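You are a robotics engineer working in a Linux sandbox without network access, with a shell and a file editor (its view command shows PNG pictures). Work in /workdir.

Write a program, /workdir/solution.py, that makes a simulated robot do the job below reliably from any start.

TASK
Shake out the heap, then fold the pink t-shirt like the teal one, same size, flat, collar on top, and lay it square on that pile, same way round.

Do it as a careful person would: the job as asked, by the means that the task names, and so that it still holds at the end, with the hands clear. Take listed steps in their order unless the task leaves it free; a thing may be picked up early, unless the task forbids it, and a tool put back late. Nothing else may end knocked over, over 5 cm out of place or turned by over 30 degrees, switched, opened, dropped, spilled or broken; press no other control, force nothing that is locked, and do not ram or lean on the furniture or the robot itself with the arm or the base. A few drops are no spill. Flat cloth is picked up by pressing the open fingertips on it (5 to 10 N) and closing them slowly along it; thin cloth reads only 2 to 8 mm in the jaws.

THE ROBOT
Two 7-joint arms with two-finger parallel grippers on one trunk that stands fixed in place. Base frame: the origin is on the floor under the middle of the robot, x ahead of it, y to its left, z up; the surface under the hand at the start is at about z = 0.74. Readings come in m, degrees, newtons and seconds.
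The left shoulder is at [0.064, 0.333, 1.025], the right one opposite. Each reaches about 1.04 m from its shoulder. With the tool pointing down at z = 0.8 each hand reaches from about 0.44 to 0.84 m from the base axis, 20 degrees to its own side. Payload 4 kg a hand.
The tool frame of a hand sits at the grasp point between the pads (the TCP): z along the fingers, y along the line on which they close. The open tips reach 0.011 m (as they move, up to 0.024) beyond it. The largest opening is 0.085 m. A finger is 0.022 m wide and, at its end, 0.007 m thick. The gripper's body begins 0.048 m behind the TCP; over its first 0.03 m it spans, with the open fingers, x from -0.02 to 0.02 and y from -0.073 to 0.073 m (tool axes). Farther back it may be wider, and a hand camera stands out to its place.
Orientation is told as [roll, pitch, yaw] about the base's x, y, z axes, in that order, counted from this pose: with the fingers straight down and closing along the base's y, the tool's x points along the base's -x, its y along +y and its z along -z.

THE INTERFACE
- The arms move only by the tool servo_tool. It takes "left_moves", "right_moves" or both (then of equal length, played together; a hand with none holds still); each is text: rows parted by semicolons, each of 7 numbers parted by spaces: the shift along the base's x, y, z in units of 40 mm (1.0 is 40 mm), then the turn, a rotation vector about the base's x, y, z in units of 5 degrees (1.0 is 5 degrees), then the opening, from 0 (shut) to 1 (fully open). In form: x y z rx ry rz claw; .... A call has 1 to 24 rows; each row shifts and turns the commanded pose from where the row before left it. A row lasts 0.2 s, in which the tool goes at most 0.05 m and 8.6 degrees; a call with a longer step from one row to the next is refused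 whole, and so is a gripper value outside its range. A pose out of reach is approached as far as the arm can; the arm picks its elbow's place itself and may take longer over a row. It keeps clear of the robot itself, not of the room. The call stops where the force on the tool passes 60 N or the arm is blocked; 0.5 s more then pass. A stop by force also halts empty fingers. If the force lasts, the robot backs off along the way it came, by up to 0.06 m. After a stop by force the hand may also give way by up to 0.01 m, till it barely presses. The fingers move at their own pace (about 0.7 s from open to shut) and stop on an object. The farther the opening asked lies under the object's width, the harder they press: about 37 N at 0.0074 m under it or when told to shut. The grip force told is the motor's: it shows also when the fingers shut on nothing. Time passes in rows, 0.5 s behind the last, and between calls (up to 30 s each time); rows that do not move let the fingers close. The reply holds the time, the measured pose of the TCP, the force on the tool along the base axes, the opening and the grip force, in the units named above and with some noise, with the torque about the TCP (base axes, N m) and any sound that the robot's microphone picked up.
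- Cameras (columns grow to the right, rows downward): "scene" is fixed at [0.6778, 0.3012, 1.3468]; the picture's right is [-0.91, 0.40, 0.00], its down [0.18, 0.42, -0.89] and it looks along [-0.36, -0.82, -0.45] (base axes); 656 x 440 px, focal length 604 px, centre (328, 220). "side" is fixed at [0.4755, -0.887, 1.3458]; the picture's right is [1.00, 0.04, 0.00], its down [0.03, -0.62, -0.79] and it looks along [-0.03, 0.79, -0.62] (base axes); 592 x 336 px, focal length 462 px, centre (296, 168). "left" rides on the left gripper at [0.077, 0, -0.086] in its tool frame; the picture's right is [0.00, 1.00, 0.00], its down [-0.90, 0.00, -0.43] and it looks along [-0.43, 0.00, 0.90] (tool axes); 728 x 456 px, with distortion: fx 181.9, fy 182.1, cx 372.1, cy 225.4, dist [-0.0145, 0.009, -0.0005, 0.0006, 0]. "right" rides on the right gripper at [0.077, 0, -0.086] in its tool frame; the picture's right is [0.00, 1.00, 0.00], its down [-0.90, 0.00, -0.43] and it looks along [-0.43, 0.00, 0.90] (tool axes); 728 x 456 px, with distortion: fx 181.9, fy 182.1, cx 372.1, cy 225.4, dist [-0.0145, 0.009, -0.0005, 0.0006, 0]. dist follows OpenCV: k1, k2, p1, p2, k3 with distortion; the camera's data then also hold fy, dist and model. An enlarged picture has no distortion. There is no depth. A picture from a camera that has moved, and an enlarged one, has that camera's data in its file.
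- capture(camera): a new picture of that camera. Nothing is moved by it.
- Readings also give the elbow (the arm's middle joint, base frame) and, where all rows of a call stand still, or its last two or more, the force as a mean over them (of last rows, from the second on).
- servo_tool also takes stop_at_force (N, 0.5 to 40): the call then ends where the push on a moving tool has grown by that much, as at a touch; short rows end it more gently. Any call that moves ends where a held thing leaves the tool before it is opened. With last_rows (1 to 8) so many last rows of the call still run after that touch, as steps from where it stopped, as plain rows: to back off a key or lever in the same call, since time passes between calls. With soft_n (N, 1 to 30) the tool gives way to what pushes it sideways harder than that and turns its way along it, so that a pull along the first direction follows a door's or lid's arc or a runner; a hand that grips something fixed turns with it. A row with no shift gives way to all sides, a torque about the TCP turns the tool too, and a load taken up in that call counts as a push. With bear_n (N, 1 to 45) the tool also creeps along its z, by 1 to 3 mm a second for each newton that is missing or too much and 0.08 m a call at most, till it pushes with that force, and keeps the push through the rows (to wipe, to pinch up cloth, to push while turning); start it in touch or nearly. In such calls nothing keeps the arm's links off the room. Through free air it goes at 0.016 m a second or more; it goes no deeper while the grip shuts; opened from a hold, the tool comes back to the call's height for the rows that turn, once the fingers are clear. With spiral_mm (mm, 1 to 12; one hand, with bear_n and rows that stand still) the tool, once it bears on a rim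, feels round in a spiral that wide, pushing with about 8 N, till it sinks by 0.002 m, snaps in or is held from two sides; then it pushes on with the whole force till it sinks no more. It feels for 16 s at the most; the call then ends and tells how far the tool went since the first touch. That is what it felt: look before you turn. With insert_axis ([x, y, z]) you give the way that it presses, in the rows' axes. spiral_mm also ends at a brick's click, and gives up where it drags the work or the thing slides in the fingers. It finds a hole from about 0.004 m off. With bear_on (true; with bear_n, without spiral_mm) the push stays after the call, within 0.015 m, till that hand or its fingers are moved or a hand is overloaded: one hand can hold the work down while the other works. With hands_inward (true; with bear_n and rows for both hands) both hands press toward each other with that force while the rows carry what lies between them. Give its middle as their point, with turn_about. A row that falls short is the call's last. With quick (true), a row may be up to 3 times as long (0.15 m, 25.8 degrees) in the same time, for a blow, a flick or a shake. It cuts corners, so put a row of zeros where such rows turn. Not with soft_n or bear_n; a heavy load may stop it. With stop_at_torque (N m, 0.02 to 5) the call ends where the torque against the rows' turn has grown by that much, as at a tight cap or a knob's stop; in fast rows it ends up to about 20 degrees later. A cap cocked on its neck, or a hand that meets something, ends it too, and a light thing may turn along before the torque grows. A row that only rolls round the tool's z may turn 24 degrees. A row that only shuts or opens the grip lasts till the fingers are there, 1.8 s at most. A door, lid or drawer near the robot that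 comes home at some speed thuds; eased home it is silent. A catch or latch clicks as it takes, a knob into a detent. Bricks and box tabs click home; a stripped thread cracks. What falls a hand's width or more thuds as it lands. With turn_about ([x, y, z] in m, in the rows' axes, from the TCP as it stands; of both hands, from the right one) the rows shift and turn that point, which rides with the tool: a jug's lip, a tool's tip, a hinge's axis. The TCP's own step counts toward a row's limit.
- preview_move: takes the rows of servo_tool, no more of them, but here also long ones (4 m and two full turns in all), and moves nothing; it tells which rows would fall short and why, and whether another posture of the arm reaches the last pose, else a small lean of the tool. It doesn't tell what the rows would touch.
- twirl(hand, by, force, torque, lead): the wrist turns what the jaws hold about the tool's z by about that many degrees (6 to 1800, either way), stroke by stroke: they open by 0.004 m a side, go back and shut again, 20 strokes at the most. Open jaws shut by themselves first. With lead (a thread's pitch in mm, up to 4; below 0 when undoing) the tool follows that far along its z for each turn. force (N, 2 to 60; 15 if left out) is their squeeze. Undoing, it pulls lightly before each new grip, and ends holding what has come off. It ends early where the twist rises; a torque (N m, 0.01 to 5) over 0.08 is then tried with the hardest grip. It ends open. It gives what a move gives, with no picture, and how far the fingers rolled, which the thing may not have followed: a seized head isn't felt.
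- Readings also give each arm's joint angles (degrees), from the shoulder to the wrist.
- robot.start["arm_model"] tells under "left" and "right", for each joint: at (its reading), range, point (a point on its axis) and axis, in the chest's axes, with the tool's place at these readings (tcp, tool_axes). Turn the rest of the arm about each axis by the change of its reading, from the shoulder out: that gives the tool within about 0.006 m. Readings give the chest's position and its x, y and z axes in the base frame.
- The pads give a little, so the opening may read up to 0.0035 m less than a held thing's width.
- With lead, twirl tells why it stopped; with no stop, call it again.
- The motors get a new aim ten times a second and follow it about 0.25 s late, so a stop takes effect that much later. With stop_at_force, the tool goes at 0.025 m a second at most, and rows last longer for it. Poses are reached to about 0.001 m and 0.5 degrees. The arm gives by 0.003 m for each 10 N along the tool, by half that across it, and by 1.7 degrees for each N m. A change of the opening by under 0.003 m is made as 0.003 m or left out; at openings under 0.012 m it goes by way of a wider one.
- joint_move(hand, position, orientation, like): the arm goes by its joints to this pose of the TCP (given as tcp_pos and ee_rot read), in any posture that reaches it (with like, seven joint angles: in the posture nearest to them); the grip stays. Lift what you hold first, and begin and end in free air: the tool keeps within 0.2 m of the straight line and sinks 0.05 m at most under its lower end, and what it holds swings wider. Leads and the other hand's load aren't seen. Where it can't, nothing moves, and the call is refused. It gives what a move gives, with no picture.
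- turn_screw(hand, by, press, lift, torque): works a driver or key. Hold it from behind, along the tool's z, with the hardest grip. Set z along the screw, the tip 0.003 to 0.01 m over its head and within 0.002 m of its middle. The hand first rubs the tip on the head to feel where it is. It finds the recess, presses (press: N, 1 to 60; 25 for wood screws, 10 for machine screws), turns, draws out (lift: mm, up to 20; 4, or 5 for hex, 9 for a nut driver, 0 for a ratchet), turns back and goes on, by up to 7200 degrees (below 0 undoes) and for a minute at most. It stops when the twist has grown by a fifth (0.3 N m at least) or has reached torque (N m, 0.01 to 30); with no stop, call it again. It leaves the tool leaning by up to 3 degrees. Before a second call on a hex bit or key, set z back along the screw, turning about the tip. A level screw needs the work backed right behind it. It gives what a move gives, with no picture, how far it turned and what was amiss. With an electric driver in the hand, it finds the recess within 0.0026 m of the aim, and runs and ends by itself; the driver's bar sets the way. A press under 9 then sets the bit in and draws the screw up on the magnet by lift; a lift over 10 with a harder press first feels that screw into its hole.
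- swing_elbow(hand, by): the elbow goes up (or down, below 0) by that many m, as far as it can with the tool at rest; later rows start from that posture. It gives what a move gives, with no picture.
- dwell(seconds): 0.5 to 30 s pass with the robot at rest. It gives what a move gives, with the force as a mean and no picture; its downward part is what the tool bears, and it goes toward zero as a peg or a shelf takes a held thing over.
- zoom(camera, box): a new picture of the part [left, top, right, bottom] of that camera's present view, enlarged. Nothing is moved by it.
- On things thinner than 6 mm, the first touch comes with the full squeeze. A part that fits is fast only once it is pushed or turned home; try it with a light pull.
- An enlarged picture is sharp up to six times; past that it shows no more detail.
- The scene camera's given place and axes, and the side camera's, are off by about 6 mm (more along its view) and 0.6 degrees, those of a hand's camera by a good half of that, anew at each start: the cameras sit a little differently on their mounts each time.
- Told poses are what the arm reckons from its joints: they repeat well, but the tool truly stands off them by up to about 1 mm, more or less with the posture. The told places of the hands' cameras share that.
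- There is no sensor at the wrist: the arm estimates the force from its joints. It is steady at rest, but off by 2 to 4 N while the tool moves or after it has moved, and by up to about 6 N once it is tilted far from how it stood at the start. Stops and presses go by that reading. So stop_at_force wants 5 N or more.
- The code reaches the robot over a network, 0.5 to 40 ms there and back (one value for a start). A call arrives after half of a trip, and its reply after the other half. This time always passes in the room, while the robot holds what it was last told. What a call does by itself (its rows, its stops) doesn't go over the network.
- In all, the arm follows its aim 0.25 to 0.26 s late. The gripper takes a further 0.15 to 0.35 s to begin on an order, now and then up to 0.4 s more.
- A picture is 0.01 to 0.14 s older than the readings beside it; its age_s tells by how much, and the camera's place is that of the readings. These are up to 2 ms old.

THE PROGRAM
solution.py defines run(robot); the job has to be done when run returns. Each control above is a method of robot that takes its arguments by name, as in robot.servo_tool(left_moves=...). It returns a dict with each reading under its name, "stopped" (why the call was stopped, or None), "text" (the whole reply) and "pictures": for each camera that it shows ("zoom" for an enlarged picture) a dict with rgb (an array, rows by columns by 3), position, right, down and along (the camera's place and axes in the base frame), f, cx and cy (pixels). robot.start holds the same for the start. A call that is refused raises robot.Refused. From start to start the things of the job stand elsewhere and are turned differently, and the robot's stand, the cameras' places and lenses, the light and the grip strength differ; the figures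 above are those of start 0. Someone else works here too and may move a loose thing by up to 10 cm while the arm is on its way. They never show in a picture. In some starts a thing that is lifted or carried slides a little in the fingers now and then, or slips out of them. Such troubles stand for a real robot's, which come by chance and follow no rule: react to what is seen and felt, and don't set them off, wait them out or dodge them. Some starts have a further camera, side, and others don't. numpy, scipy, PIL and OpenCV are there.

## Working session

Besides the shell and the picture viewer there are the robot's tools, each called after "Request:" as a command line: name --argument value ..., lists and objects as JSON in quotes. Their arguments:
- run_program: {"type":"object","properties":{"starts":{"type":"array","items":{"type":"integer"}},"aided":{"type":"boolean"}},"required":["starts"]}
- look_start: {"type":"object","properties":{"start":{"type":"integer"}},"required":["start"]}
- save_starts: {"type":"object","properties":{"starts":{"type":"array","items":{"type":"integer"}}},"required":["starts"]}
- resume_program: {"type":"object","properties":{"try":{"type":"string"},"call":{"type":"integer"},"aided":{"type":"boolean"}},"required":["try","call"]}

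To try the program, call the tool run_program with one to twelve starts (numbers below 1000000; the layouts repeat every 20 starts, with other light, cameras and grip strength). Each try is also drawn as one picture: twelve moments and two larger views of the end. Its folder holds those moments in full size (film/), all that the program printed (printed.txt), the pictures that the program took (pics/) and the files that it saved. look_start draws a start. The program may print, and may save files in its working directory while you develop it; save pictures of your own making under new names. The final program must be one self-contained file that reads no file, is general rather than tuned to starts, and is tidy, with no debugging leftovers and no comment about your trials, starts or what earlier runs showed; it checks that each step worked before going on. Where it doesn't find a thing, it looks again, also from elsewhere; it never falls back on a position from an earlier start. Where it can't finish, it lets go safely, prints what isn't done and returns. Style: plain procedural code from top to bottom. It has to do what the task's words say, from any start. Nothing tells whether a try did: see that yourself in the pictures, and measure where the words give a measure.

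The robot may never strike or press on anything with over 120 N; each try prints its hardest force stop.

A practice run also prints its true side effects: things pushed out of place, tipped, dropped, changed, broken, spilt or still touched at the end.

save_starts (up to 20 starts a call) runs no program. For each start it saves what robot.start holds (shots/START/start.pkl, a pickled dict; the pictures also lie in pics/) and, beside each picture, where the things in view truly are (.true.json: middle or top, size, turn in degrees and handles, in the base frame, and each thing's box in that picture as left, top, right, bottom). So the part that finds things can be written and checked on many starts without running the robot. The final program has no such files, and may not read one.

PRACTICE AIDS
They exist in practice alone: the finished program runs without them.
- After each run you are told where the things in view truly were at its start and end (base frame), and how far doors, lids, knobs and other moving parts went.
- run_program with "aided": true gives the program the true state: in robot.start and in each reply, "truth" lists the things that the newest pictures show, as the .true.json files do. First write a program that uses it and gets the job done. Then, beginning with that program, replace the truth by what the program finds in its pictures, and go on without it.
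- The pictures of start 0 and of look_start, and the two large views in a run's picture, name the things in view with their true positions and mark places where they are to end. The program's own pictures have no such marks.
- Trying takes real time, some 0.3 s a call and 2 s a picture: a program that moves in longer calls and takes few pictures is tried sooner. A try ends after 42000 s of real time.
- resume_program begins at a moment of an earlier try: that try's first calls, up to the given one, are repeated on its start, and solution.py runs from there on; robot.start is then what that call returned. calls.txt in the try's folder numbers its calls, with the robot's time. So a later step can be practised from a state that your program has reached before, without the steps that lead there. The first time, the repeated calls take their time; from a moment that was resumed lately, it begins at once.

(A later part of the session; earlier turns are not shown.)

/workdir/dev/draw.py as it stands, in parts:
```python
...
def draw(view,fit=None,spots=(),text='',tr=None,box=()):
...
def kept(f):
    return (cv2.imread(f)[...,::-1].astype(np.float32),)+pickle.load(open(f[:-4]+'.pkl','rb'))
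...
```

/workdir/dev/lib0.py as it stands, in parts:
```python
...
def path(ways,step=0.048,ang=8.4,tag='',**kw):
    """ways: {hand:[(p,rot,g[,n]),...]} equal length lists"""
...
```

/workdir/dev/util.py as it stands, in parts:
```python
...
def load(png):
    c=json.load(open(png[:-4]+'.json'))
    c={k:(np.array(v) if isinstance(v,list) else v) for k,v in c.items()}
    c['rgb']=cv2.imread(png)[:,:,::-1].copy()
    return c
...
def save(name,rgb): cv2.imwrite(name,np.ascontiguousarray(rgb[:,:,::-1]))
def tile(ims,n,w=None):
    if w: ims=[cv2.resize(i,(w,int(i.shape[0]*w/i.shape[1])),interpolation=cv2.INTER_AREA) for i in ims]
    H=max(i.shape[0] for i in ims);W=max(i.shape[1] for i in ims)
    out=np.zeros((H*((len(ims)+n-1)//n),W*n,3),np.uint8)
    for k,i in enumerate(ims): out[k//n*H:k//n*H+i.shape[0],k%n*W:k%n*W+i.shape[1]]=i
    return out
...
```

View /workdir/view/a.png

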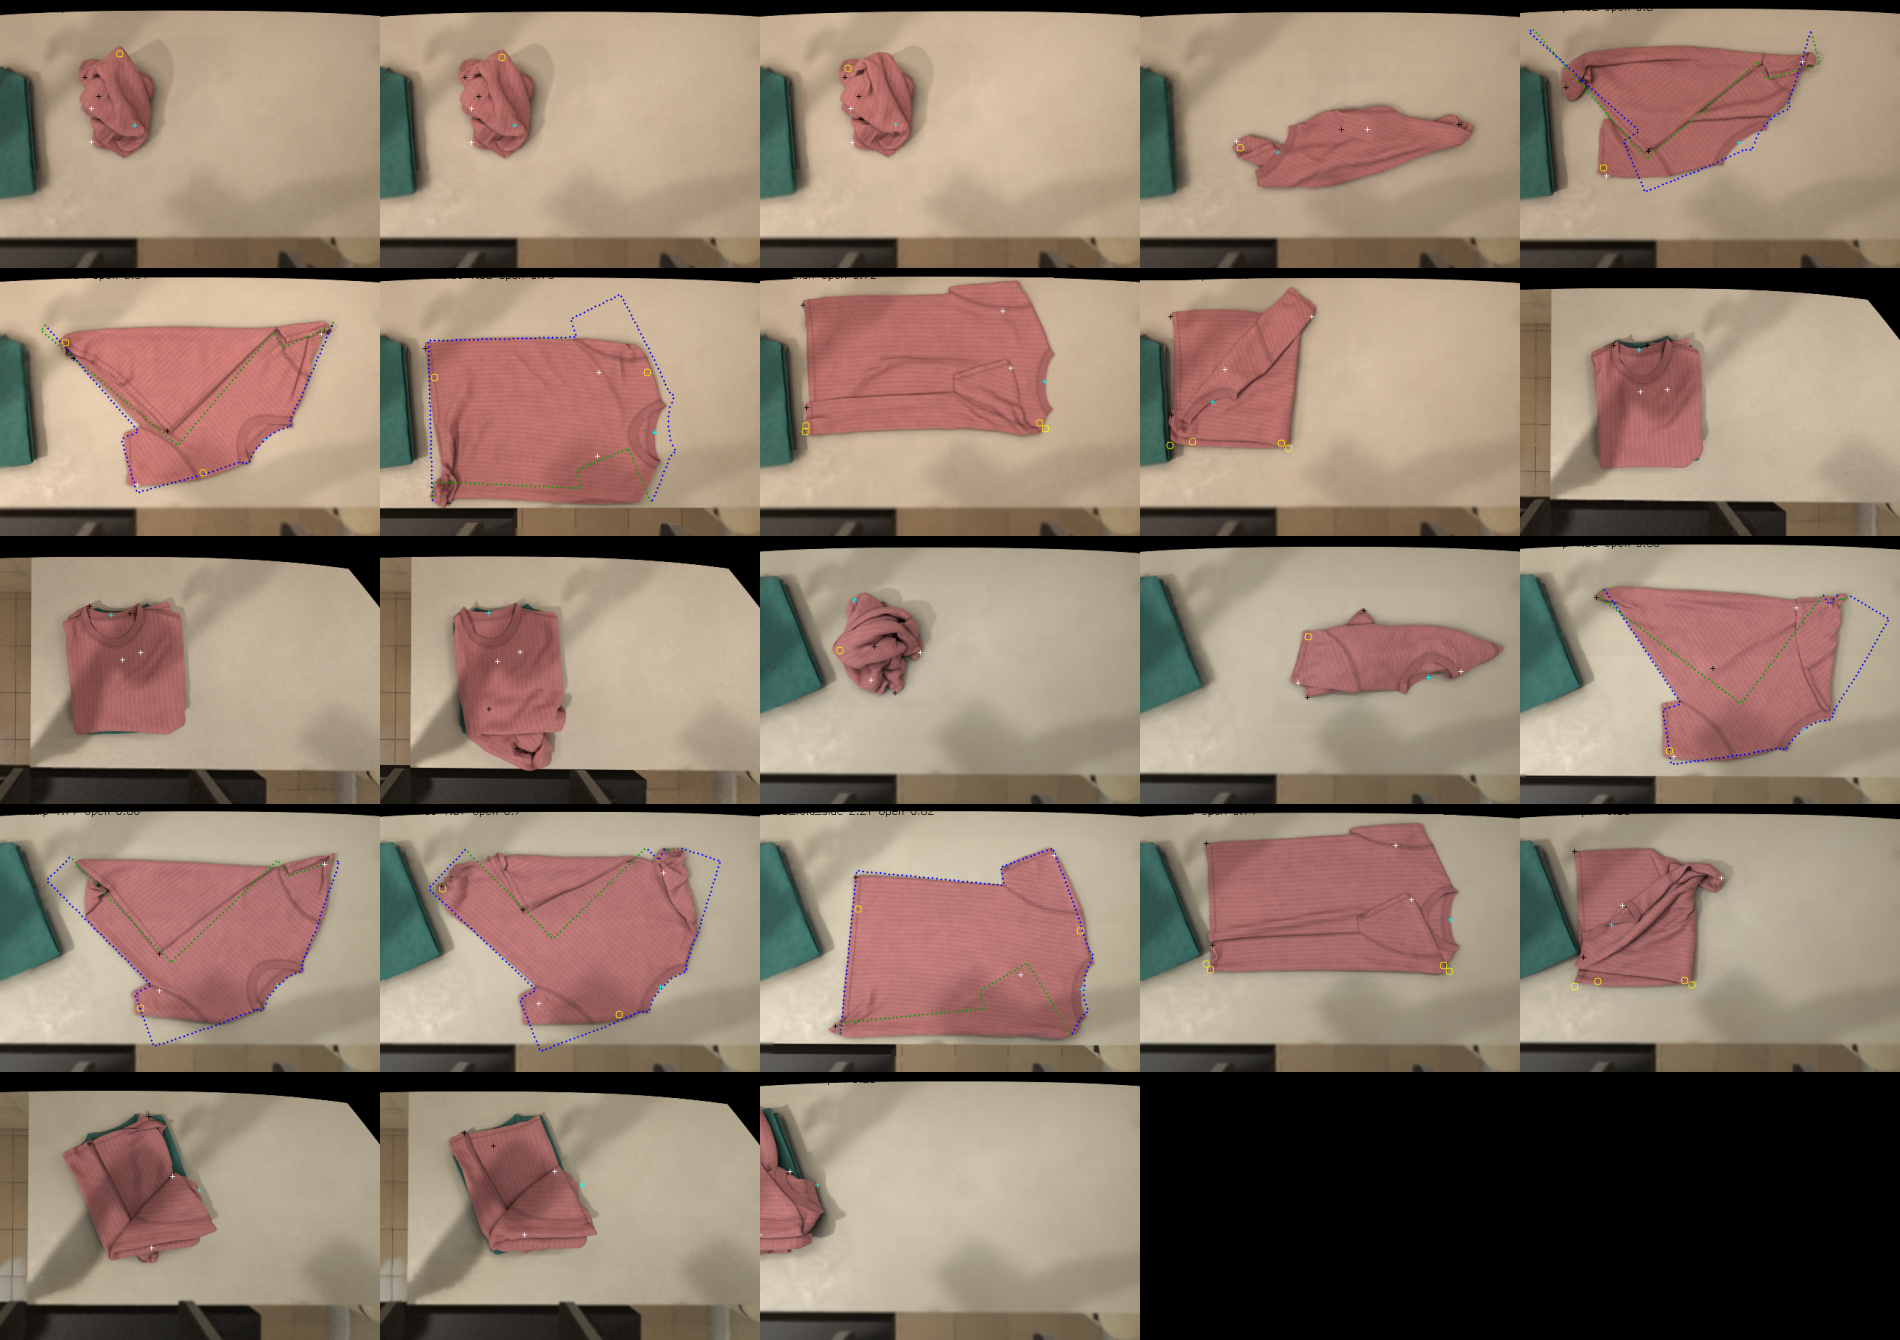

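```bash
cd /workdir; cat > /tmp/a.py <<'E'
import sys; sys.path.insert(0,'/workdir/dev')
import draw,util,cv2,numpy as np
ims=[]
for f in ['runs/009_start8/v11_pile.png','runs/009_start8/v13_result.png','runs/009_start8/v14_result.png']:
    v,fit,spots,tr,cr=draw.kept(f)
    im=draw.draw(v*1.4,None,(),f[-14:],None,(0.2,0.75,-0.28,0.2))
    ims.append(cv2.resize(im,None,fx=2.5,fy=2.5,interpolation=cv2.INTER_CUBIC))
util.save('view/a.png',util.tile(ims,3))
E
python3 /tmp/a.py; grep -n "pic\|result\|package\|edge" runs/009_start8/log.txt | tail -75 | cut -c1-230
```

```text
314:   pic 189_right.png end held {'own_corners': [[0.473, -0.233, 0.747], [0.756, -0.224, 0.742], [0.739, -0.778, 0.741], [0.578, -0.8, 0.746]], 'lies_open': 0.72, 'neck': [0.54, -0.893, 0.746]}
325:   pic 196_right.png plan
326:   pic 201_left.png plan
342:   pic 208_left.png edge held {'own_corners': [[0.444, -0.188, 0.748], [0.719, -0.189, 0.742], [0.716, -0.578, 0.748], [0.568, -0.335, 0.745]], 'lies_open': 0.38, 'neck': [0.471, -0.303, 0.759]}
343:   pic 209_right.png edge held {'own_corners': [[0.444, -0.188, 0.748], [0.719, -0.189, 0.742], [0.716, -0.578, 0.748], [0.568, -0.335, 0.745]], 'lies_open': 0.38, 'neck': [0.471, -0.303, 0.759]}
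344:  package 0.343 0.249 collar left False
348:   pic 211_scene.png lifted {'own_corners': [[0.487, -0.205, 1.222], [0.401, -0.231, 0.945], [0.478, -0.385, 0.834], [0.457, -0.321, 1.126]], 'lies_open': 0.07, 'neck': [0.5, -0.223, 1.172]}
349:   pic 212_right.png lifted {'own_corners': [[0.488, -0.205, 1.222], [0.409, -0.226, 0.944], [0.479, -0.385, 0.833], [0.457, -0.32, 1.126]], 'lies_open': 0.07, 'neck': [0.501, -0.223, 1.172]}
350:   pic 213_left.png lifted {'own_corners': [[0.489, -0.206, 1.222], [0.416, -0.224, 0.944], [0.483, -0.385, 0.833], [0.458, -0.32, 1.126]], 'lies_open': 0.07, 'neck': [0.502, -0.223, 1.172]}
351:   pic 214_side.png lifted {'own_corners': [[0.489, -0.206, 1.222], [0.425, -0.224, 0.942], [0.491, -0.386, 0.834], [0.46, -0.321, 1.126]], 'lies_open': 0.07, 'neck': [0.504, -0.223, 1.172]}
359:   pic 217_scene.png over pile {'own_corners': [[0.652, 0.048, 1.221], [0.637, 0.081, 0.91], [0.505, -0.001, 0.814], [0.521, 0.014, 1.093]], 'lies_open': 0.08, 'neck': [0.622, -0.003, 1.173]}
360:   pic 218_right.png over pile {'own_corners': [[0.652, 0.047, 1.221], [0.635, 0.08, 0.911], [0.507, -0.011, 0.815], [0.521, 0.012, 1.094]], 'lies_open': 0.08, 'neck': [0.623, -0.005, 1.173]}
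361:   pic 219_left.png over pile {'own_corners': [[0.653, 0.047, 1.222], [0.637, 0.075, 0.911], [0.509, -0.019, 0.816], [0.522, 0.011, 1.094]], 'lies_open': 0.08, 'neck': [0.623, -0.007, 1.175]}
362:   pic 220_side.png over pile {'own_corners': [[0.653, 0.045, 1.222], [0.639, 0.068, 0.91], [0.511, -0.027, 0.816], [0.522, 0.011, 1.094]], 'lies_open': 0.08, 'neck': [0.622, -0.01, 1.176]}
366:   pic 222_scene.png flap {'own_corners': [[0.674, -0.169, 1.008], [0.646, -0.064, 0.793], [0.516, -0.039, 0.786], [0.536, -0.195, 0.874]], 'lies_open': 0.16, 'neck': [0.639, -0.218, 0.954]}
367:   pic 223_right.png flap {'own_corners': [[0.673, -0.169, 1.008], [0.646, -0.064, 0.793], [0.516, -0.039, 0.786], [0.536, -0.196, 0.874]], 'lies_open': 0.16, 'neck': [0.639, -0.219, 0.954]}
368:   pic 224_left.png flap {'own_corners': [[0.673, -0.168, 1.008], [0.646, -0.064, 0.793], [0.516, -0.039, 0.786], [0.536, -0.199, 0.874]], 'lies_open': 0.16, 'neck': [0.639, -0.219, 0.954]}
369:   pic 225_side.png flap {'own_corners': [[0.673, -0.169, 1.007], [0.646, -0.064, 0.793], [0.516, -0.039, 0.786], [0.536, -0.202, 0.874]], 'lies_open': 0.16, 'neck': [0.64, -0.219, 0.954]}
373:   pic 227_scene.png panel {'own_corners': [[0.643, 0.04, 0.784], [0.644, -0.053, 0.789], [0.516, -0.035, 0.787], [0.522, -0.107, 0.794]], 'lies_open': 0.27, 'neck': [0.631, -0.029, 0.789]}
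374:   pic 228_right.png panel {'own_corners': [[0.643, 0.04, 0.784], [0.644, -0.053, 0.789], [0.516, -0.035, 0.787], [0.522, -0.107, 0.794]], 'lies_open': 0.27, 'neck': [0.631, -0.029, 0.789]}
375:   pic 229_left.png panel {'own_corners': [[0.643, 0.04, 0.784], [0.644, -0.053, 0.789], [0.516, -0.035, 0.787], [0.522, -0.107, 0.794]], 'lies_open': 0.27, 'neck': [0.631, -0.029, 0.789]}
376:   pic 230_side.png panel {'own_corners': [[0.643, 0.04, 0.784], [0.644, -0.053, 0.789], [0.516, -0.035, 0.787], [0.522, -0.107, 0.794]], 'lies_open': 0.27, 'neck': [0.631, -0.029, 0.789]}
388:   pic 236_left.png plan
389:  kept 13_result area 0.098 {'name': 'pink t-shirt', 'centre': [0.474, -0.051, 0.793], 'corners': [[0.307, 0.071, 0.794], [0.349, -0.186, 0.799], [0.655, -0.157, 0.792], [0.612, 0.105, 0.791]], 'top_z': 0.826, 'own_corners': [
390:  result [-0.022 -0.002 -0.002  0.004] (np.complex128(0.47984564304351807-0.05647885613143444j), np.complex128(0.9981310262663664+0.06111018244835455j), np.float64(0.3584717096096667), np.float64(0.30119112654011726)) {'middle
391:   pic 241_scene.png result {'own_corners': [[0.643, 0.041, 0.784], [0.644, -0.053, 0.789], [0.516, -0.035, 0.787], [0.522, -0.108, 0.793]], 'lies_open': 0.27, 'neck': [0.631, -0.03, 0.787]}
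392:   pic 242_right.png result {'own_corners': [[0.643, 0.041, 0.784], [0.644, -0.053, 0.789], [0.516, -0.035, 0.787], [0.522, -0.108, 0.793]], 'lies_open': 0.27, 'neck': [0.631, -0.03, 0.787]}
393:   pic 243_left.png result {'own_corners': [[0.643, 0.041, 0.784], [0.644, -0.053, 0.789], [0.516, -0.035, 0.787], [0.522, -0.108, 0.793]], 'lies_open': 0.27, 'neck': [0.631, -0.03, 0.787]}
394:   pic 244_side.png result {'own_corners': [[0.643, 0.041, 0.784], [0.644, -0.053, 0.789], [0.516, -0.035, 0.787], [0.522, -0.108, 0.793]], 'lies_open': 0.27, 'neck': [0.631, -0.03, 0.787]}
407:   pic 249_scene.png again {'own_corners': [[0.644, 0.042, 0.782], [0.644, -0.052, 0.789], [0.516, -0.035, 0.787], [0.521, -0.105, 0.794]], 'lies_open': 0.25, 'neck': [0.632, -0.025, 0.791]}
408:   pic 250_right.png again {'own_corners': [[0.644, 0.042, 0.782], [0.644, -0.052, 0.789], [0.516, -0.035, 0.787], [0.521, -0.105, 0.794]], 'lies_open': 0.25, 'neck': [0.632, -0.025, 0.791]}
409:   pic 251_left.png again {'own_corners': [[0.644, 0.042, 0.782], [0.644, -0.052, 0.789], [0.516, -0.035, 0.787], [0.521, -0.105, 0.794]], 'lies_open': 0.25, 'neck': [0.632, -0.025, 0.791]}
410:   pic 252_side.png again {'own_corners': [[0.644, 0.042, 0.782], [0.644, -0.052, 0.789], [0.516, -0.035, 0.787], [0.521, -0.105, 0.794]], 'lies_open': 0.25, 'neck': [0.632, -0.025, 0.791]}
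418:   pic 255_scene.png over pile {'own_corners': [[0.668, 0.048, 1.25], [0.632, 0.098, 0.921], [0.514, 0.037, 0.84], [0.531, 0.008, 1.111]], 'lies_open': 0.08, 'neck': [0.638, 0.011, 1.197]}
419:   pic 256_right.png over pile {'own_corners': [[0.667, 0.049, 1.25], [0.632, 0.096, 0.92], [0.513, 0.036, 0.84], [0.531, 0.01, 1.111]], 'lies_open': 0.08, 'neck': [0.638, 0.013, 1.196]}
420:   pic 257_left.png over pile {'own_corners': [[0.667, 0.05, 1.249], [0.632, 0.093, 0.92], [0.513, 0.032, 0.84], [0.531, 0.013, 1.111]], 'lies_open': 0.07, 'neck': [0.638, 0.012, 1.196]}
421:   pic 258_side.png over pile {'own_corners': [[0.667, 0.049, 1.25], [0.632, 0.089, 0.919], [0.515, 0.024, 0.839], [0.531, 0.011, 1.111]], 'lies_open': 0.07, 'neck': [0.638, 0.012, 1.196]}
425:   pic 260_scene.png flap {'own_corners': [[0.686, -0.166, 1.035], [0.648, -0.076, 0.794], [0.517, -0.041, 0.78], [0.548, -0.19, 0.891]], 'lies_open': 0.15, 'neck': [0.655, -0.205, 0.978]}
426:   pic 261_right.png flap {'own_corners': [[0.686, -0.166, 1.035], [0.648, -0.077, 0.794], [0.517, -0.041, 0.78], [0.548, -0.191, 0.89]], 'lies_open': 0.15, 'neck': [0.655, -0.205, 0.978]}
427:   pic 262_left.png flap {'own_corners': [[0.686, -0.165, 1.035], [0.648, -0.077, 0.794], [0.517, -0.041, 0.78], [0.549, -0.193, 0.89]], 'lies_open': 0.15, 'neck': [0.655, -0.205, 0.978]}
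428:   pic 263_side.png flap {'own_corners': [[0.686, -0.167, 1.035], [0.648, -0.077, 0.794], [0.517, -0.041, 0.78], [0.549, -0.196, 0.89]], 'lies_open': 0.15, 'neck': [0.656, -0.205, 0.978]}
432:   pic 265_scene.png panel {'own_corners': [[0.663, 0.05, 0.783], [0.644, -0.06, 0.783], [0.516, -0.04, 0.78], [0.536, -0.09, 0.792]], 'lies_open': 0.27, 'neck': [0.64, -0.008, 0.786]}
433:   pic 266_right.png panel {'own_corners': [[0.663, 0.05, 0.783], [0.644, -0.06, 0.783], [0.516, -0.04, 0.78], [0.536, -0.089, 0.792]], 'lies_open': 0.27, 'neck': [0.64, -0.008, 0.786]}
434:   pic 267_left.png panel {'own_corners': [[0.663, 0.05, 0.783], [0.644, -0.06, 0.783], [0.516, -0.04, 0.78], [0.536, -0.089, 0.792]], 'lies_open': 0.27, 'neck': [0.64, -0.008, 0.786]}
435:   pic 268_side.png panel {'own_corners': [[0.663, 0.05, 0.783], [0.644, -0.06, 0.783], [0.516, -0.04, 0.78], [0.536, -0.089, 0.792]], 'lies_open': 0.27, 'neck': [0.64, -0.008, 0.786]}
447:   pic 274_left.png plan
448:  kept 14_result area 0.108 {'name': 'pink t-shirt', 'centre': [0.483, -0.046, 0.792], 'corners': [[0.315, 0.086, 0.792], [0.347, -0.193, 0.808], [0.669, -0.157, 0.785], [0.634, 0.111, 0.779]], 'top_z': 0.831, 'own_corners': [
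449:  result [-0.01  -0.007  0.017  0.01 ] (np.complex128(0.4895460605621338-0.04661872796714306j), np.complex128(0.9988313978979396+0.04833051383797587j), np.float64(0.3700187532254526), np.float64(0.32900218725985336)) {'middle'
450:   pic 279_scene.png result {'own_corners': [[0.663, 0.052, 0.782], [0.644, -0.06, 0.783], [0.516, -0.04, 0.78], [0.536, -0.09, 0.792]], 'lies_open': 0.29, 'neck': [0.641, -0.008, 0.787]}
451:   pic 280_right.png result {'own_corners': [[0.663, 0.052, 0.782], [0.644, -0.06, 0.783], [0.516, -0.04, 0.78], [0.536, -0.09, 0.792]], 'lies_open': 0.29, 'neck': [0.641, -0.008, 0.787]}
452:   pic 281_left.png result {'own_corners': [[0.663, 0.052, 0.782], [0.644, -0.06, 0.783], [0.516, -0.04, 0.78], [0.536, -0.09, 0.792]], 'lies_open': 0.29, 'neck': [0.641, -0.008, 0.787]}
453:   pic 282_side.png result {'own_corners': [[0.663, 0.052, 0.782], [0.644, -0.06, 0.783], [0.516, -0.04, 0.78], [0.536, -0.09, 0.792]], 'lies_open': 0.29, 'neck': [0.641, -0.008, 0.787]}
466:   pic 287_scene.png again {'own_corners': [[0.663, 0.054, 0.78], [0.644, -0.06, 0.782], [0.516, -0.04, 0.78], [0.536, -0.083, 0.791]], 'lies_open': 0.28, 'neck': [0.64, -0.001, 0.784]}
467:   pic 288_right.png again {'own_corners': [[0.663, 0.054, 0.78], [0.644, -0.06, 0.782], [0.516, -0.04, 0.78], [0.536, -0.083, 0.791]], 'lies_open': 0.28, 'neck': [0.64, -0.001, 0.784]}
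468:   pic 289_left.png again {'own_corners': [[0.663, 0.054, 0.78], [0.644, -0.06, 0.782], [0.516, -0.04, 0.78], [0.536, -0.083, 0.791]], 'lies_open': 0.28, 'neck': [0.64, -0.001, 0.784]}
469:   pic 290_side.png again {'own_corners': [[0.663, 0.054, 0.78], [0.644, -0.06, 0.782], [0.516, -0.04, 0.78], [0.536, -0.083, 0.791]], 'lies_open': 0.28, 'neck': [0.64, -0.001, 0.784]}
477:   pic 293_scene.png over pile {'own_corners': [[0.317, 0.024, 0.925], [0.358, 0.141, 0.816], [0.509, 0.067, 0.86], [0.531, 0.023, 1.127]], 'lies_open': 0.11, 'neck': [0.64, 0.051, 1.21]}
478:   pic 294_right.png over pile {'own_corners': [[0.317, 0.018, 0.925], [0.355, 0.139, 0.817], [0.507, 0.063, 0.859], [0.53, 0.023, 1.127]], 'lies_open': 0.11, 'neck': [0.639, 0.052, 1.209]}
479:   pic 295_left.png over pile {'own_corners': [[0.317, 0.013, 0.925], [0.353, 0.133, 0.815], [0.506, 0.056, 0.858], [0.53, 0.024, 1.127]], 'lies_open': 0.11, 'neck': [0.638, 0.053, 1.209]}
480:   pic 296_side.png over pile {'own_corners': [[0.316, 0.004, 0.925], [0.353, 0.121, 0.812], [0.507, 0.041, 0.857], [0.53, 0.023, 1.127]], 'lies_open': 0.1, 'neck': [0.636, 0.056, 1.209]}
484:   pic 298_scene.png flap {'own_corners': [[0.284, -0.098, 0.743], [0.38, -0.003, 0.781], [0.513, -0.026, 0.78], [0.551, -0.219, 0.876]], 'lies_open': 0.23, 'neck': [0.657, -0.187, 0.964]}
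485:   pic 299_right.png flap {'own_corners': [[0.284, -0.098, 0.743], [0.38, -0.003, 0.781], [0.513, -0.026, 0.78], [0.551, -0.219, 0.876]], 'lies_open': 0.23, 'neck': [0.657, -0.188, 0.964]}
486:   pic 300_left.png flap {'own_corners': [[0.284, -0.098, 0.743], [0.38, -0.003, 0.781], [0.513, -0.026, 0.78], [0.551, -0.218, 0.876]], 'lies_open': 0.23, 'neck': [0.657, -0.188, 0.964]}
487:   pic 301_side.png flap {'own_corners': [[0.284, -0.098, 0.743], [0.38, -0.003, 0.781], [0.513, -0.026, 0.78], [0.551, -0.216, 0.876]], 'lies_open': 0.23, 'neck': [0.657, -0.187, 0.964]}
491:   pic 303_scene.png panel {'own_corners': [[0.27, -0.081, 0.746], [0.381, -0.002, 0.781], [0.513, -0.026, 0.78], [0.538, -0.089, 0.785]], 'lies_open': 0.31, 'neck': [0.645, -0.003, 0.781]}
492:   pic 304_right.png panel {'own_corners': [[0.27, -0.081, 0.746], [0.381, -0.002, 0.781], [0.513, -0.026, 0.78], [0.538, -0.089, 0.785]], 'lies_open': 0.31, 'neck': [0.645, -0.003, 0.781]}
493:   pic 305_left.png panel {'own_corners': [[0.27, -0.081, 0.746], [0.381, -0.002, 0.781], [0.513, -0.026, 0.78], [0.538, -0.089, 0.785]], 'lies_open': 0.31, 'neck': [0.645, -0.003, 0.781]}
494:   pic 306_side.png panel {'own_corners': [[0.27, -0.081, 0.746], [0.381, -0.002, 0.781], [0.513, -0.026, 0.78], [0.538, -0.089, 0.785]], 'lies_open': 0.31, 'neck': [0.645, -0.003, 0.781]}
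506:   pic 312_left.png plan
507:  kept 15_result area 0.114 {'name': 'pink t-shirt', 'centre': [0.411, -0.061, 0.791], 'corners': [[0.295, 0.04, 0.788], [0.225, -0.165, 0.77], [0.637, -0.172, 0.801], [0.62, 0.094, 0.81]], 'top_z': 0.844, 'own_corners': [[0.2
508:  result [-0.015  0.09  -0.007  0.001] (np.complex128(0.4380250573158264-0.06220094859600067j), np.complex128(0.996327700411213+0.08562192119449359j), np.float64(0.4686008961590578), np.float64(0.2911768082018234)) {'middle': 
509:   pic 317_scene.png result {'own_corners': [[0.27, -0.081, 0.747], [0.381, -0.002, 0.781], [0.513, -0.026, 0.78], [0.538, -0.089, 0.785]], 'lies_open': 0.31, 'neck': [0.646, -0.003, 0.781]}
510:   pic 318_right.png result {'own_corners': [[0.27, -0.081, 0.747], [0.381, -0.002, 0.781], [0.513, -0.026, 0.78], [0.538, -0.089, 0.785]], 'lies_open': 0.31, 'neck': [0.646, -0.003, 0.781]}
511:   pic 319_left.png result {'own_corners': [[0.27, -0.081, 0.747], [0.381, -0.002, 0.781], [0.513, -0.026, 0.78], [0.538, -0.089, 0.785]], 'lies_open': 0.31, 'neck': [0.646, -0.003, 0.781]}
512:   pic 320_side.png result {'own_corners': [[0.27, -0.081, 0.747], [0.381, -0.002, 0.781], [0.513, -0.026, 0.78], [0.538, -0.089, 0.785]], 'lies_open': 0.31, 'neck': [0.646, -0.003, 0.781]}
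```

View /workdir/view/a.png

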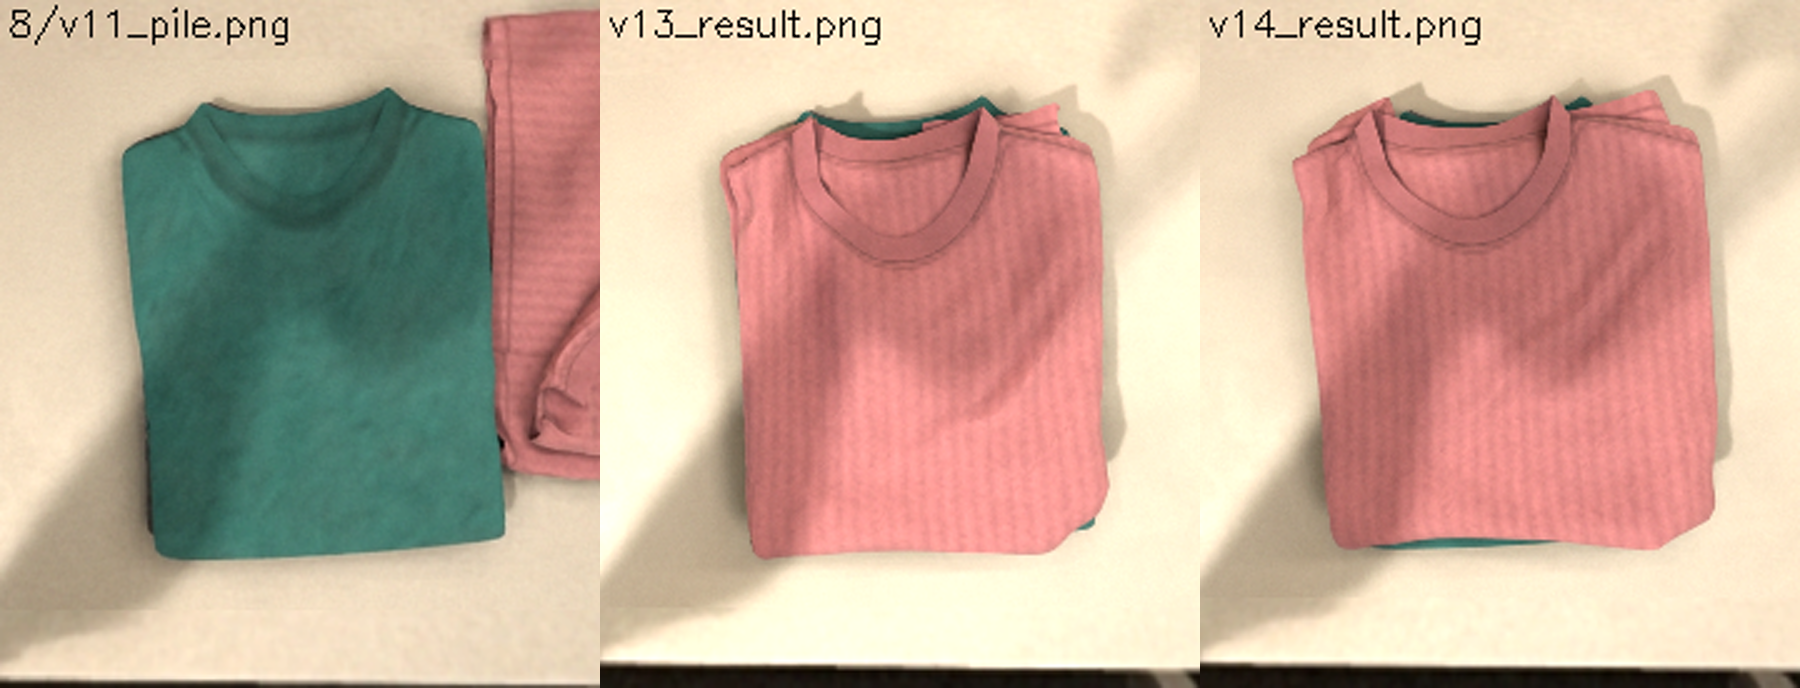

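```bash
cd /workdir; cat > /tmp/a.py <<'E'
import sys; sys.path.insert(0,'/workdir/dev')
import draw,util,cv2,numpy as np
r='runs/009_start8/pics/'
ims=[]
for f in ['214_side','211_scene','220_side','217_scene','225_side','222_scene','230_side','227_scene','244_side','241_scene']:
    ims.append(cv2.imread(r+f+'.png')[...,::-1])
ims=[cv2.resize(i,(int(i.shape[1]*400/i.shape[0]),400)) for i in ims]
util.save('view/a.png',util.tile(ims[0::2]+[cv2.resize(cv2.imread(r+'242_right.png')[100:330,100:500,::-1],(704,400))],3))
E
python3 /tmp/a.py; grep -n "kept 13\|kept 11\|  pile" runs/009_start8/log.txt | cut -c1-600; cat runs/009_start8/calls.txt | sed -n '1,5p;150,235p' | cut -c1-110
```

```text
7:  pile (0.485-0.065j) 6.009 0.365 0.288 -0.246 {'name': 'folded teal t-shirt', 'centre': [0.485, -0.056, 0.769], 'size': [0.286, 0.372, 0.02], 'yaw': -84.0, 'tilt': 0, 'foot_top_z': [0.76, 0.779]}
34:  pile (0.485-0.064j) 5.553 0.367 0.289 -0.248 {'name': 'folded teal t-shirt', 'centre': [0.485, -0.056, 0.769], 'size': [0.286, 0.372, 0.02], 'yaw': -84.0, 'tilt': 0, 'foot_top_z': [0.76, 0.779]}
327:  kept 11_pile area 0.099 {'name': 'pink t-shirt', 'centre': [0.542, -0.388, 0.751], 'corners': [[0.379, -0.19, 0.751], [0.362, -0.504, 0.752], [0.749, -0.585, 0.742], [0.737, -0.187, 0.742]], 'top_z': 0.787, 'own_corners': [[0.453, -0.188, 0.748], [0.724, -0.186, 0.742], [0.725, -0.577, 0.748], [0.579, -0.335, 0.745]], 'lies_open': 0.39, 'neck': [0.487, -0.303, 0.756]}
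328:  pile (0.489-0.054j) 4.764 0.368 0.289 -0.234 {'name': 'folded teal t-shirt', 'centre': [0.489, -0.046, 0.769], 'size': [0.286, 0.372, 0.02], 'yaw': -86.0, 'tilt': 0, 'foot_top_z': [0.76, 0.779]}
389:  kept 13_result area 0.098 {'name': 'pink t-shirt', 'centre': [0.474, -0.051, 0.793], 'corners': [[0.307, 0.071, 0.794], [0.349, -0.186, 0.799], [0.655, -0.157, 0.792], [0.612, 0.105, 0.791]], 'top_z': 0.826, 'own_corners': [[0.643, 0.041, 0.784], [0.644, -0.053, 0.789], [0.516, -0.035, 0.787], [0.522, -0.108, 0.793]], 'lies_open': 0.27, 'neck': [0.631, -0.03, 0.787]}
1 10.0 s joint_move
2 19.5 s joint_move
3 19.5 s capture
4 20.1 s zoom
5 22.7 s servo_tool
150 308.8 s zoom
151 308.9 s zoom
152 309.0 s zoom
153 311.1 s servo_tool
154 312.0 s servo_tool
155 314.8 s servo_tool
156 315.7 s servo_tool
157 315.7 s capture
158 319.7 s servo_tool
159 323.0 s servo_tool
160 323.8 s joint_move
161 328.1 s joint_move
162 329.5 s servo_tool
163 329.5 s capture
164 329.6 s zoom
165 329.8 s zoom
166 329.9 s zoom
167 330.0 s zoom
168 330.5 s capture
169 330.6 s zoom
170 334.4 s servo_tool
171 335.3 s servo_tool
172 339.5 s servo_tool
173 340.4 s servo_tool
174 340.4 s capture
175 340.5 s capture
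176 344.2 s servo_tool
177 344.2 s capture
178 344.3 s capture
179 344.3 s capture
180 344.4 s capture
181 346.0 s servo_tool
182 348.4 s servo_tool
183 348.4 s capture
184 348.5 s capture
185 348.6 s capture
186 348.6 s capture
187 350.8 s servo_tool
188 350.9 s capture
189 350.9 s capture
190 351.0 s capture
191 351.0 s capture
192 353.5 s servo_tool
193 353.6 s capture
194 353.6 s capture
195 353.7 s capture
196 353.7 s capture
197 357.6 s servo_tool
198 363.4 s joint_move
199 364.7 s servo_tool
200 367.7 s joint_move
201 369.2 s servo_tool
202 369.2 s capture
203 369.4 s zoom
204 369.5 s zoom
205 369.6 s zoom
206 369.7 s zoom
207 370.2 s capture
208 370.2 s capture
209 370.3 s capture
210 370.3 s capture
211 374.6 s servo_tool
212 376.2 s servo_tool
213 379.9 s servo_tool
214 380.9 s servo_tool
215 380.9 s capture
216 381.0 s capture
217 381.0 s capture
218 381.1 s capture
219 383.9 s servo_tool
220 385.0 s servo_tool
221 385.0 s capture
222 385.1 s capture
223 385.1 s capture
224 385.2 s capture
225 387.3 s servo_tool
226 387.4 s capture
227 387.4 s capture
228 387.5 s capture
229 387.5 s capture
230 390.8 s servo_tool
231 390.8 s capture
232 390.9 s capture
233 390.9 s capture
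234 391.0 s capture
235 394.9 s servo_tool
```

View /workdir/view/a.png

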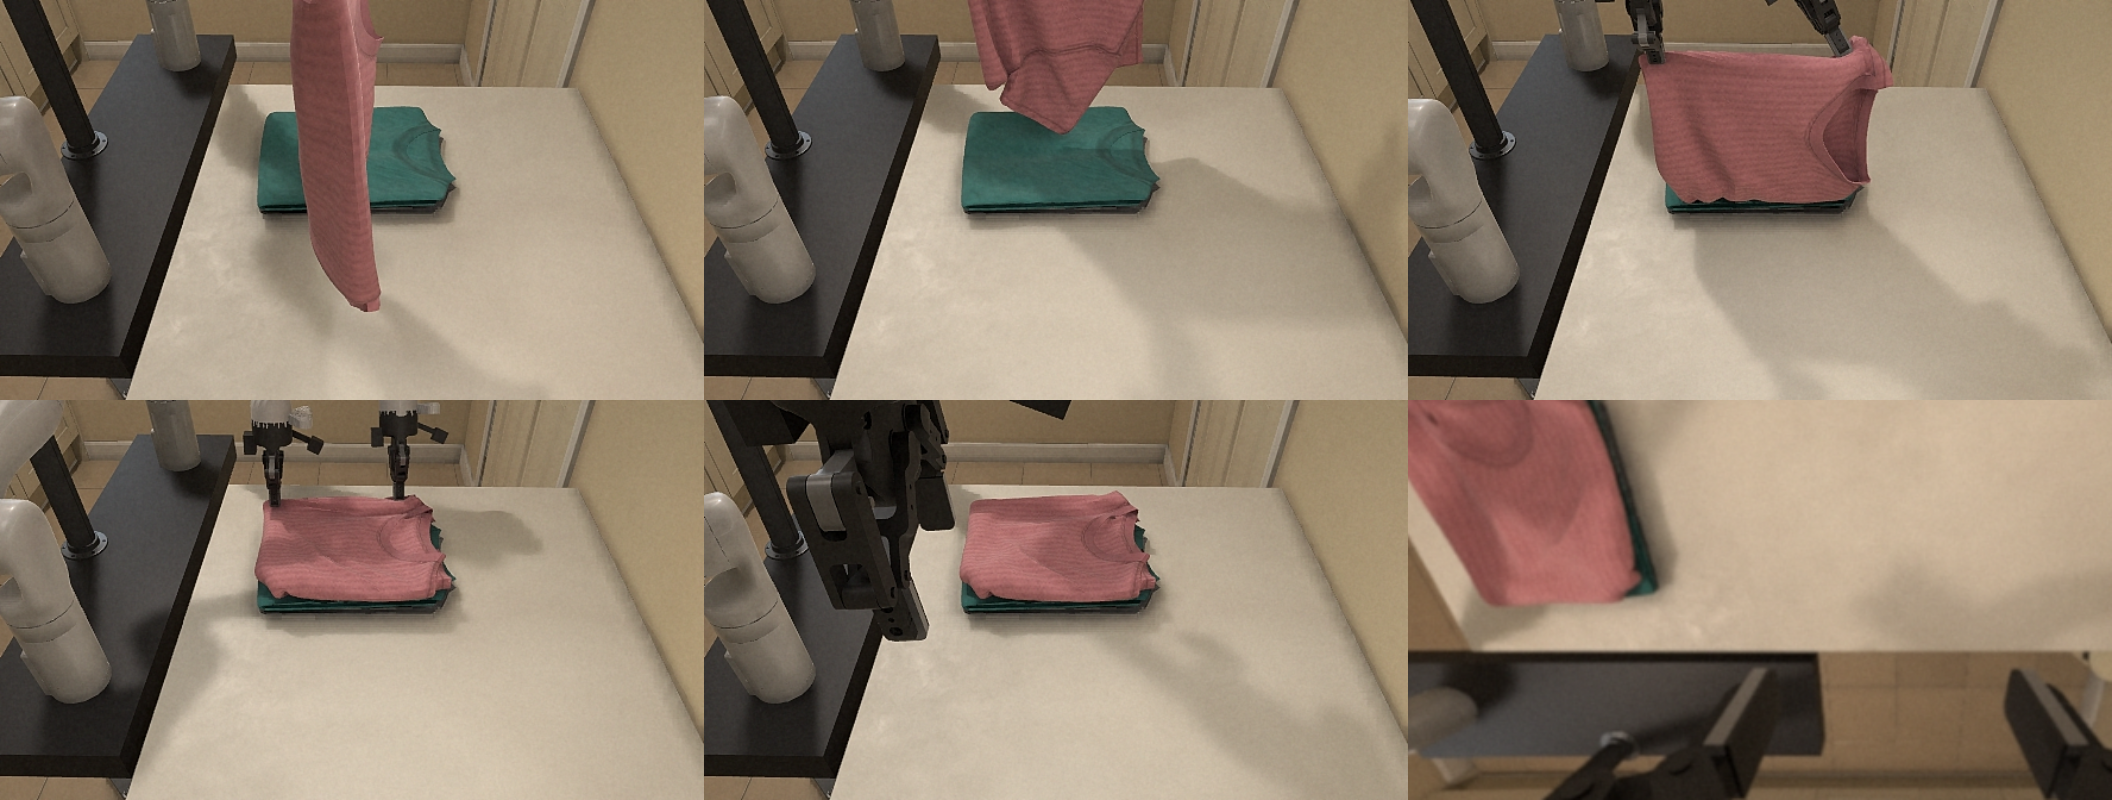

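```bash
cd /workdir; cat > /tmp/a.py <<'E'
import sys,glob,pickle; sys.path.insert(0,'/workdir/dev')
import numpy as np
for k in range(12):
    a=glob.glob(f'runs/009_start{k}/v*_half.pkl'); b=glob.glob(f'runs/009_start{k}/v*_lift.pkl')
    if a and b:
        A=pickle.load(open(a[0],'rb')); B=pickle.load(open(b[0],'rb'))
        print(k, np.round(np.array(B[2]['own_corners'])-A[2]['own_corners'],3)[:2,:2].tolist(), np.round(A[1],3), np.round(B[1],3))
E
python3 /tmp/a.py; python3 dev/draw.py 5 runs/009_start{0,1,3}
```

```text
2 [[-0.022, 0.033], [-0.033, 0.025]] [0.401-0.296j 0.395-0.956j 0.411-0.94j  0.417-0.284j] [0.355-0.252j 0.357-0.576j 0.367-0.316j 0.369-0.556j]
4 [[-0.026, 0.042], [-0.023, 0.041]] [0.409-0.258j 0.41 -0.948j 0.426-0.932j 0.425-0.259j] [0.371-0.222j 0.37 -0.544j 0.383-0.278j 0.382-0.524j]
8 [[-0.018, 0.042], [-0.032, 0.035]] [0.407-0.226j 0.414-0.89j  0.429-0.874j 0.423-0.227j] [0.368-0.183j 0.361-0.512j 0.379-0.246j 0.373-0.492j]
10 [[-0.034, 0.033], [-0.036, 0.048]] [0.405-0.192j 0.399-0.86j  0.415-0.844j 0.421-0.18j ] [0.36 -0.16j  0.375-0.495j 0.374-0.213j 0.386-0.475j]
```

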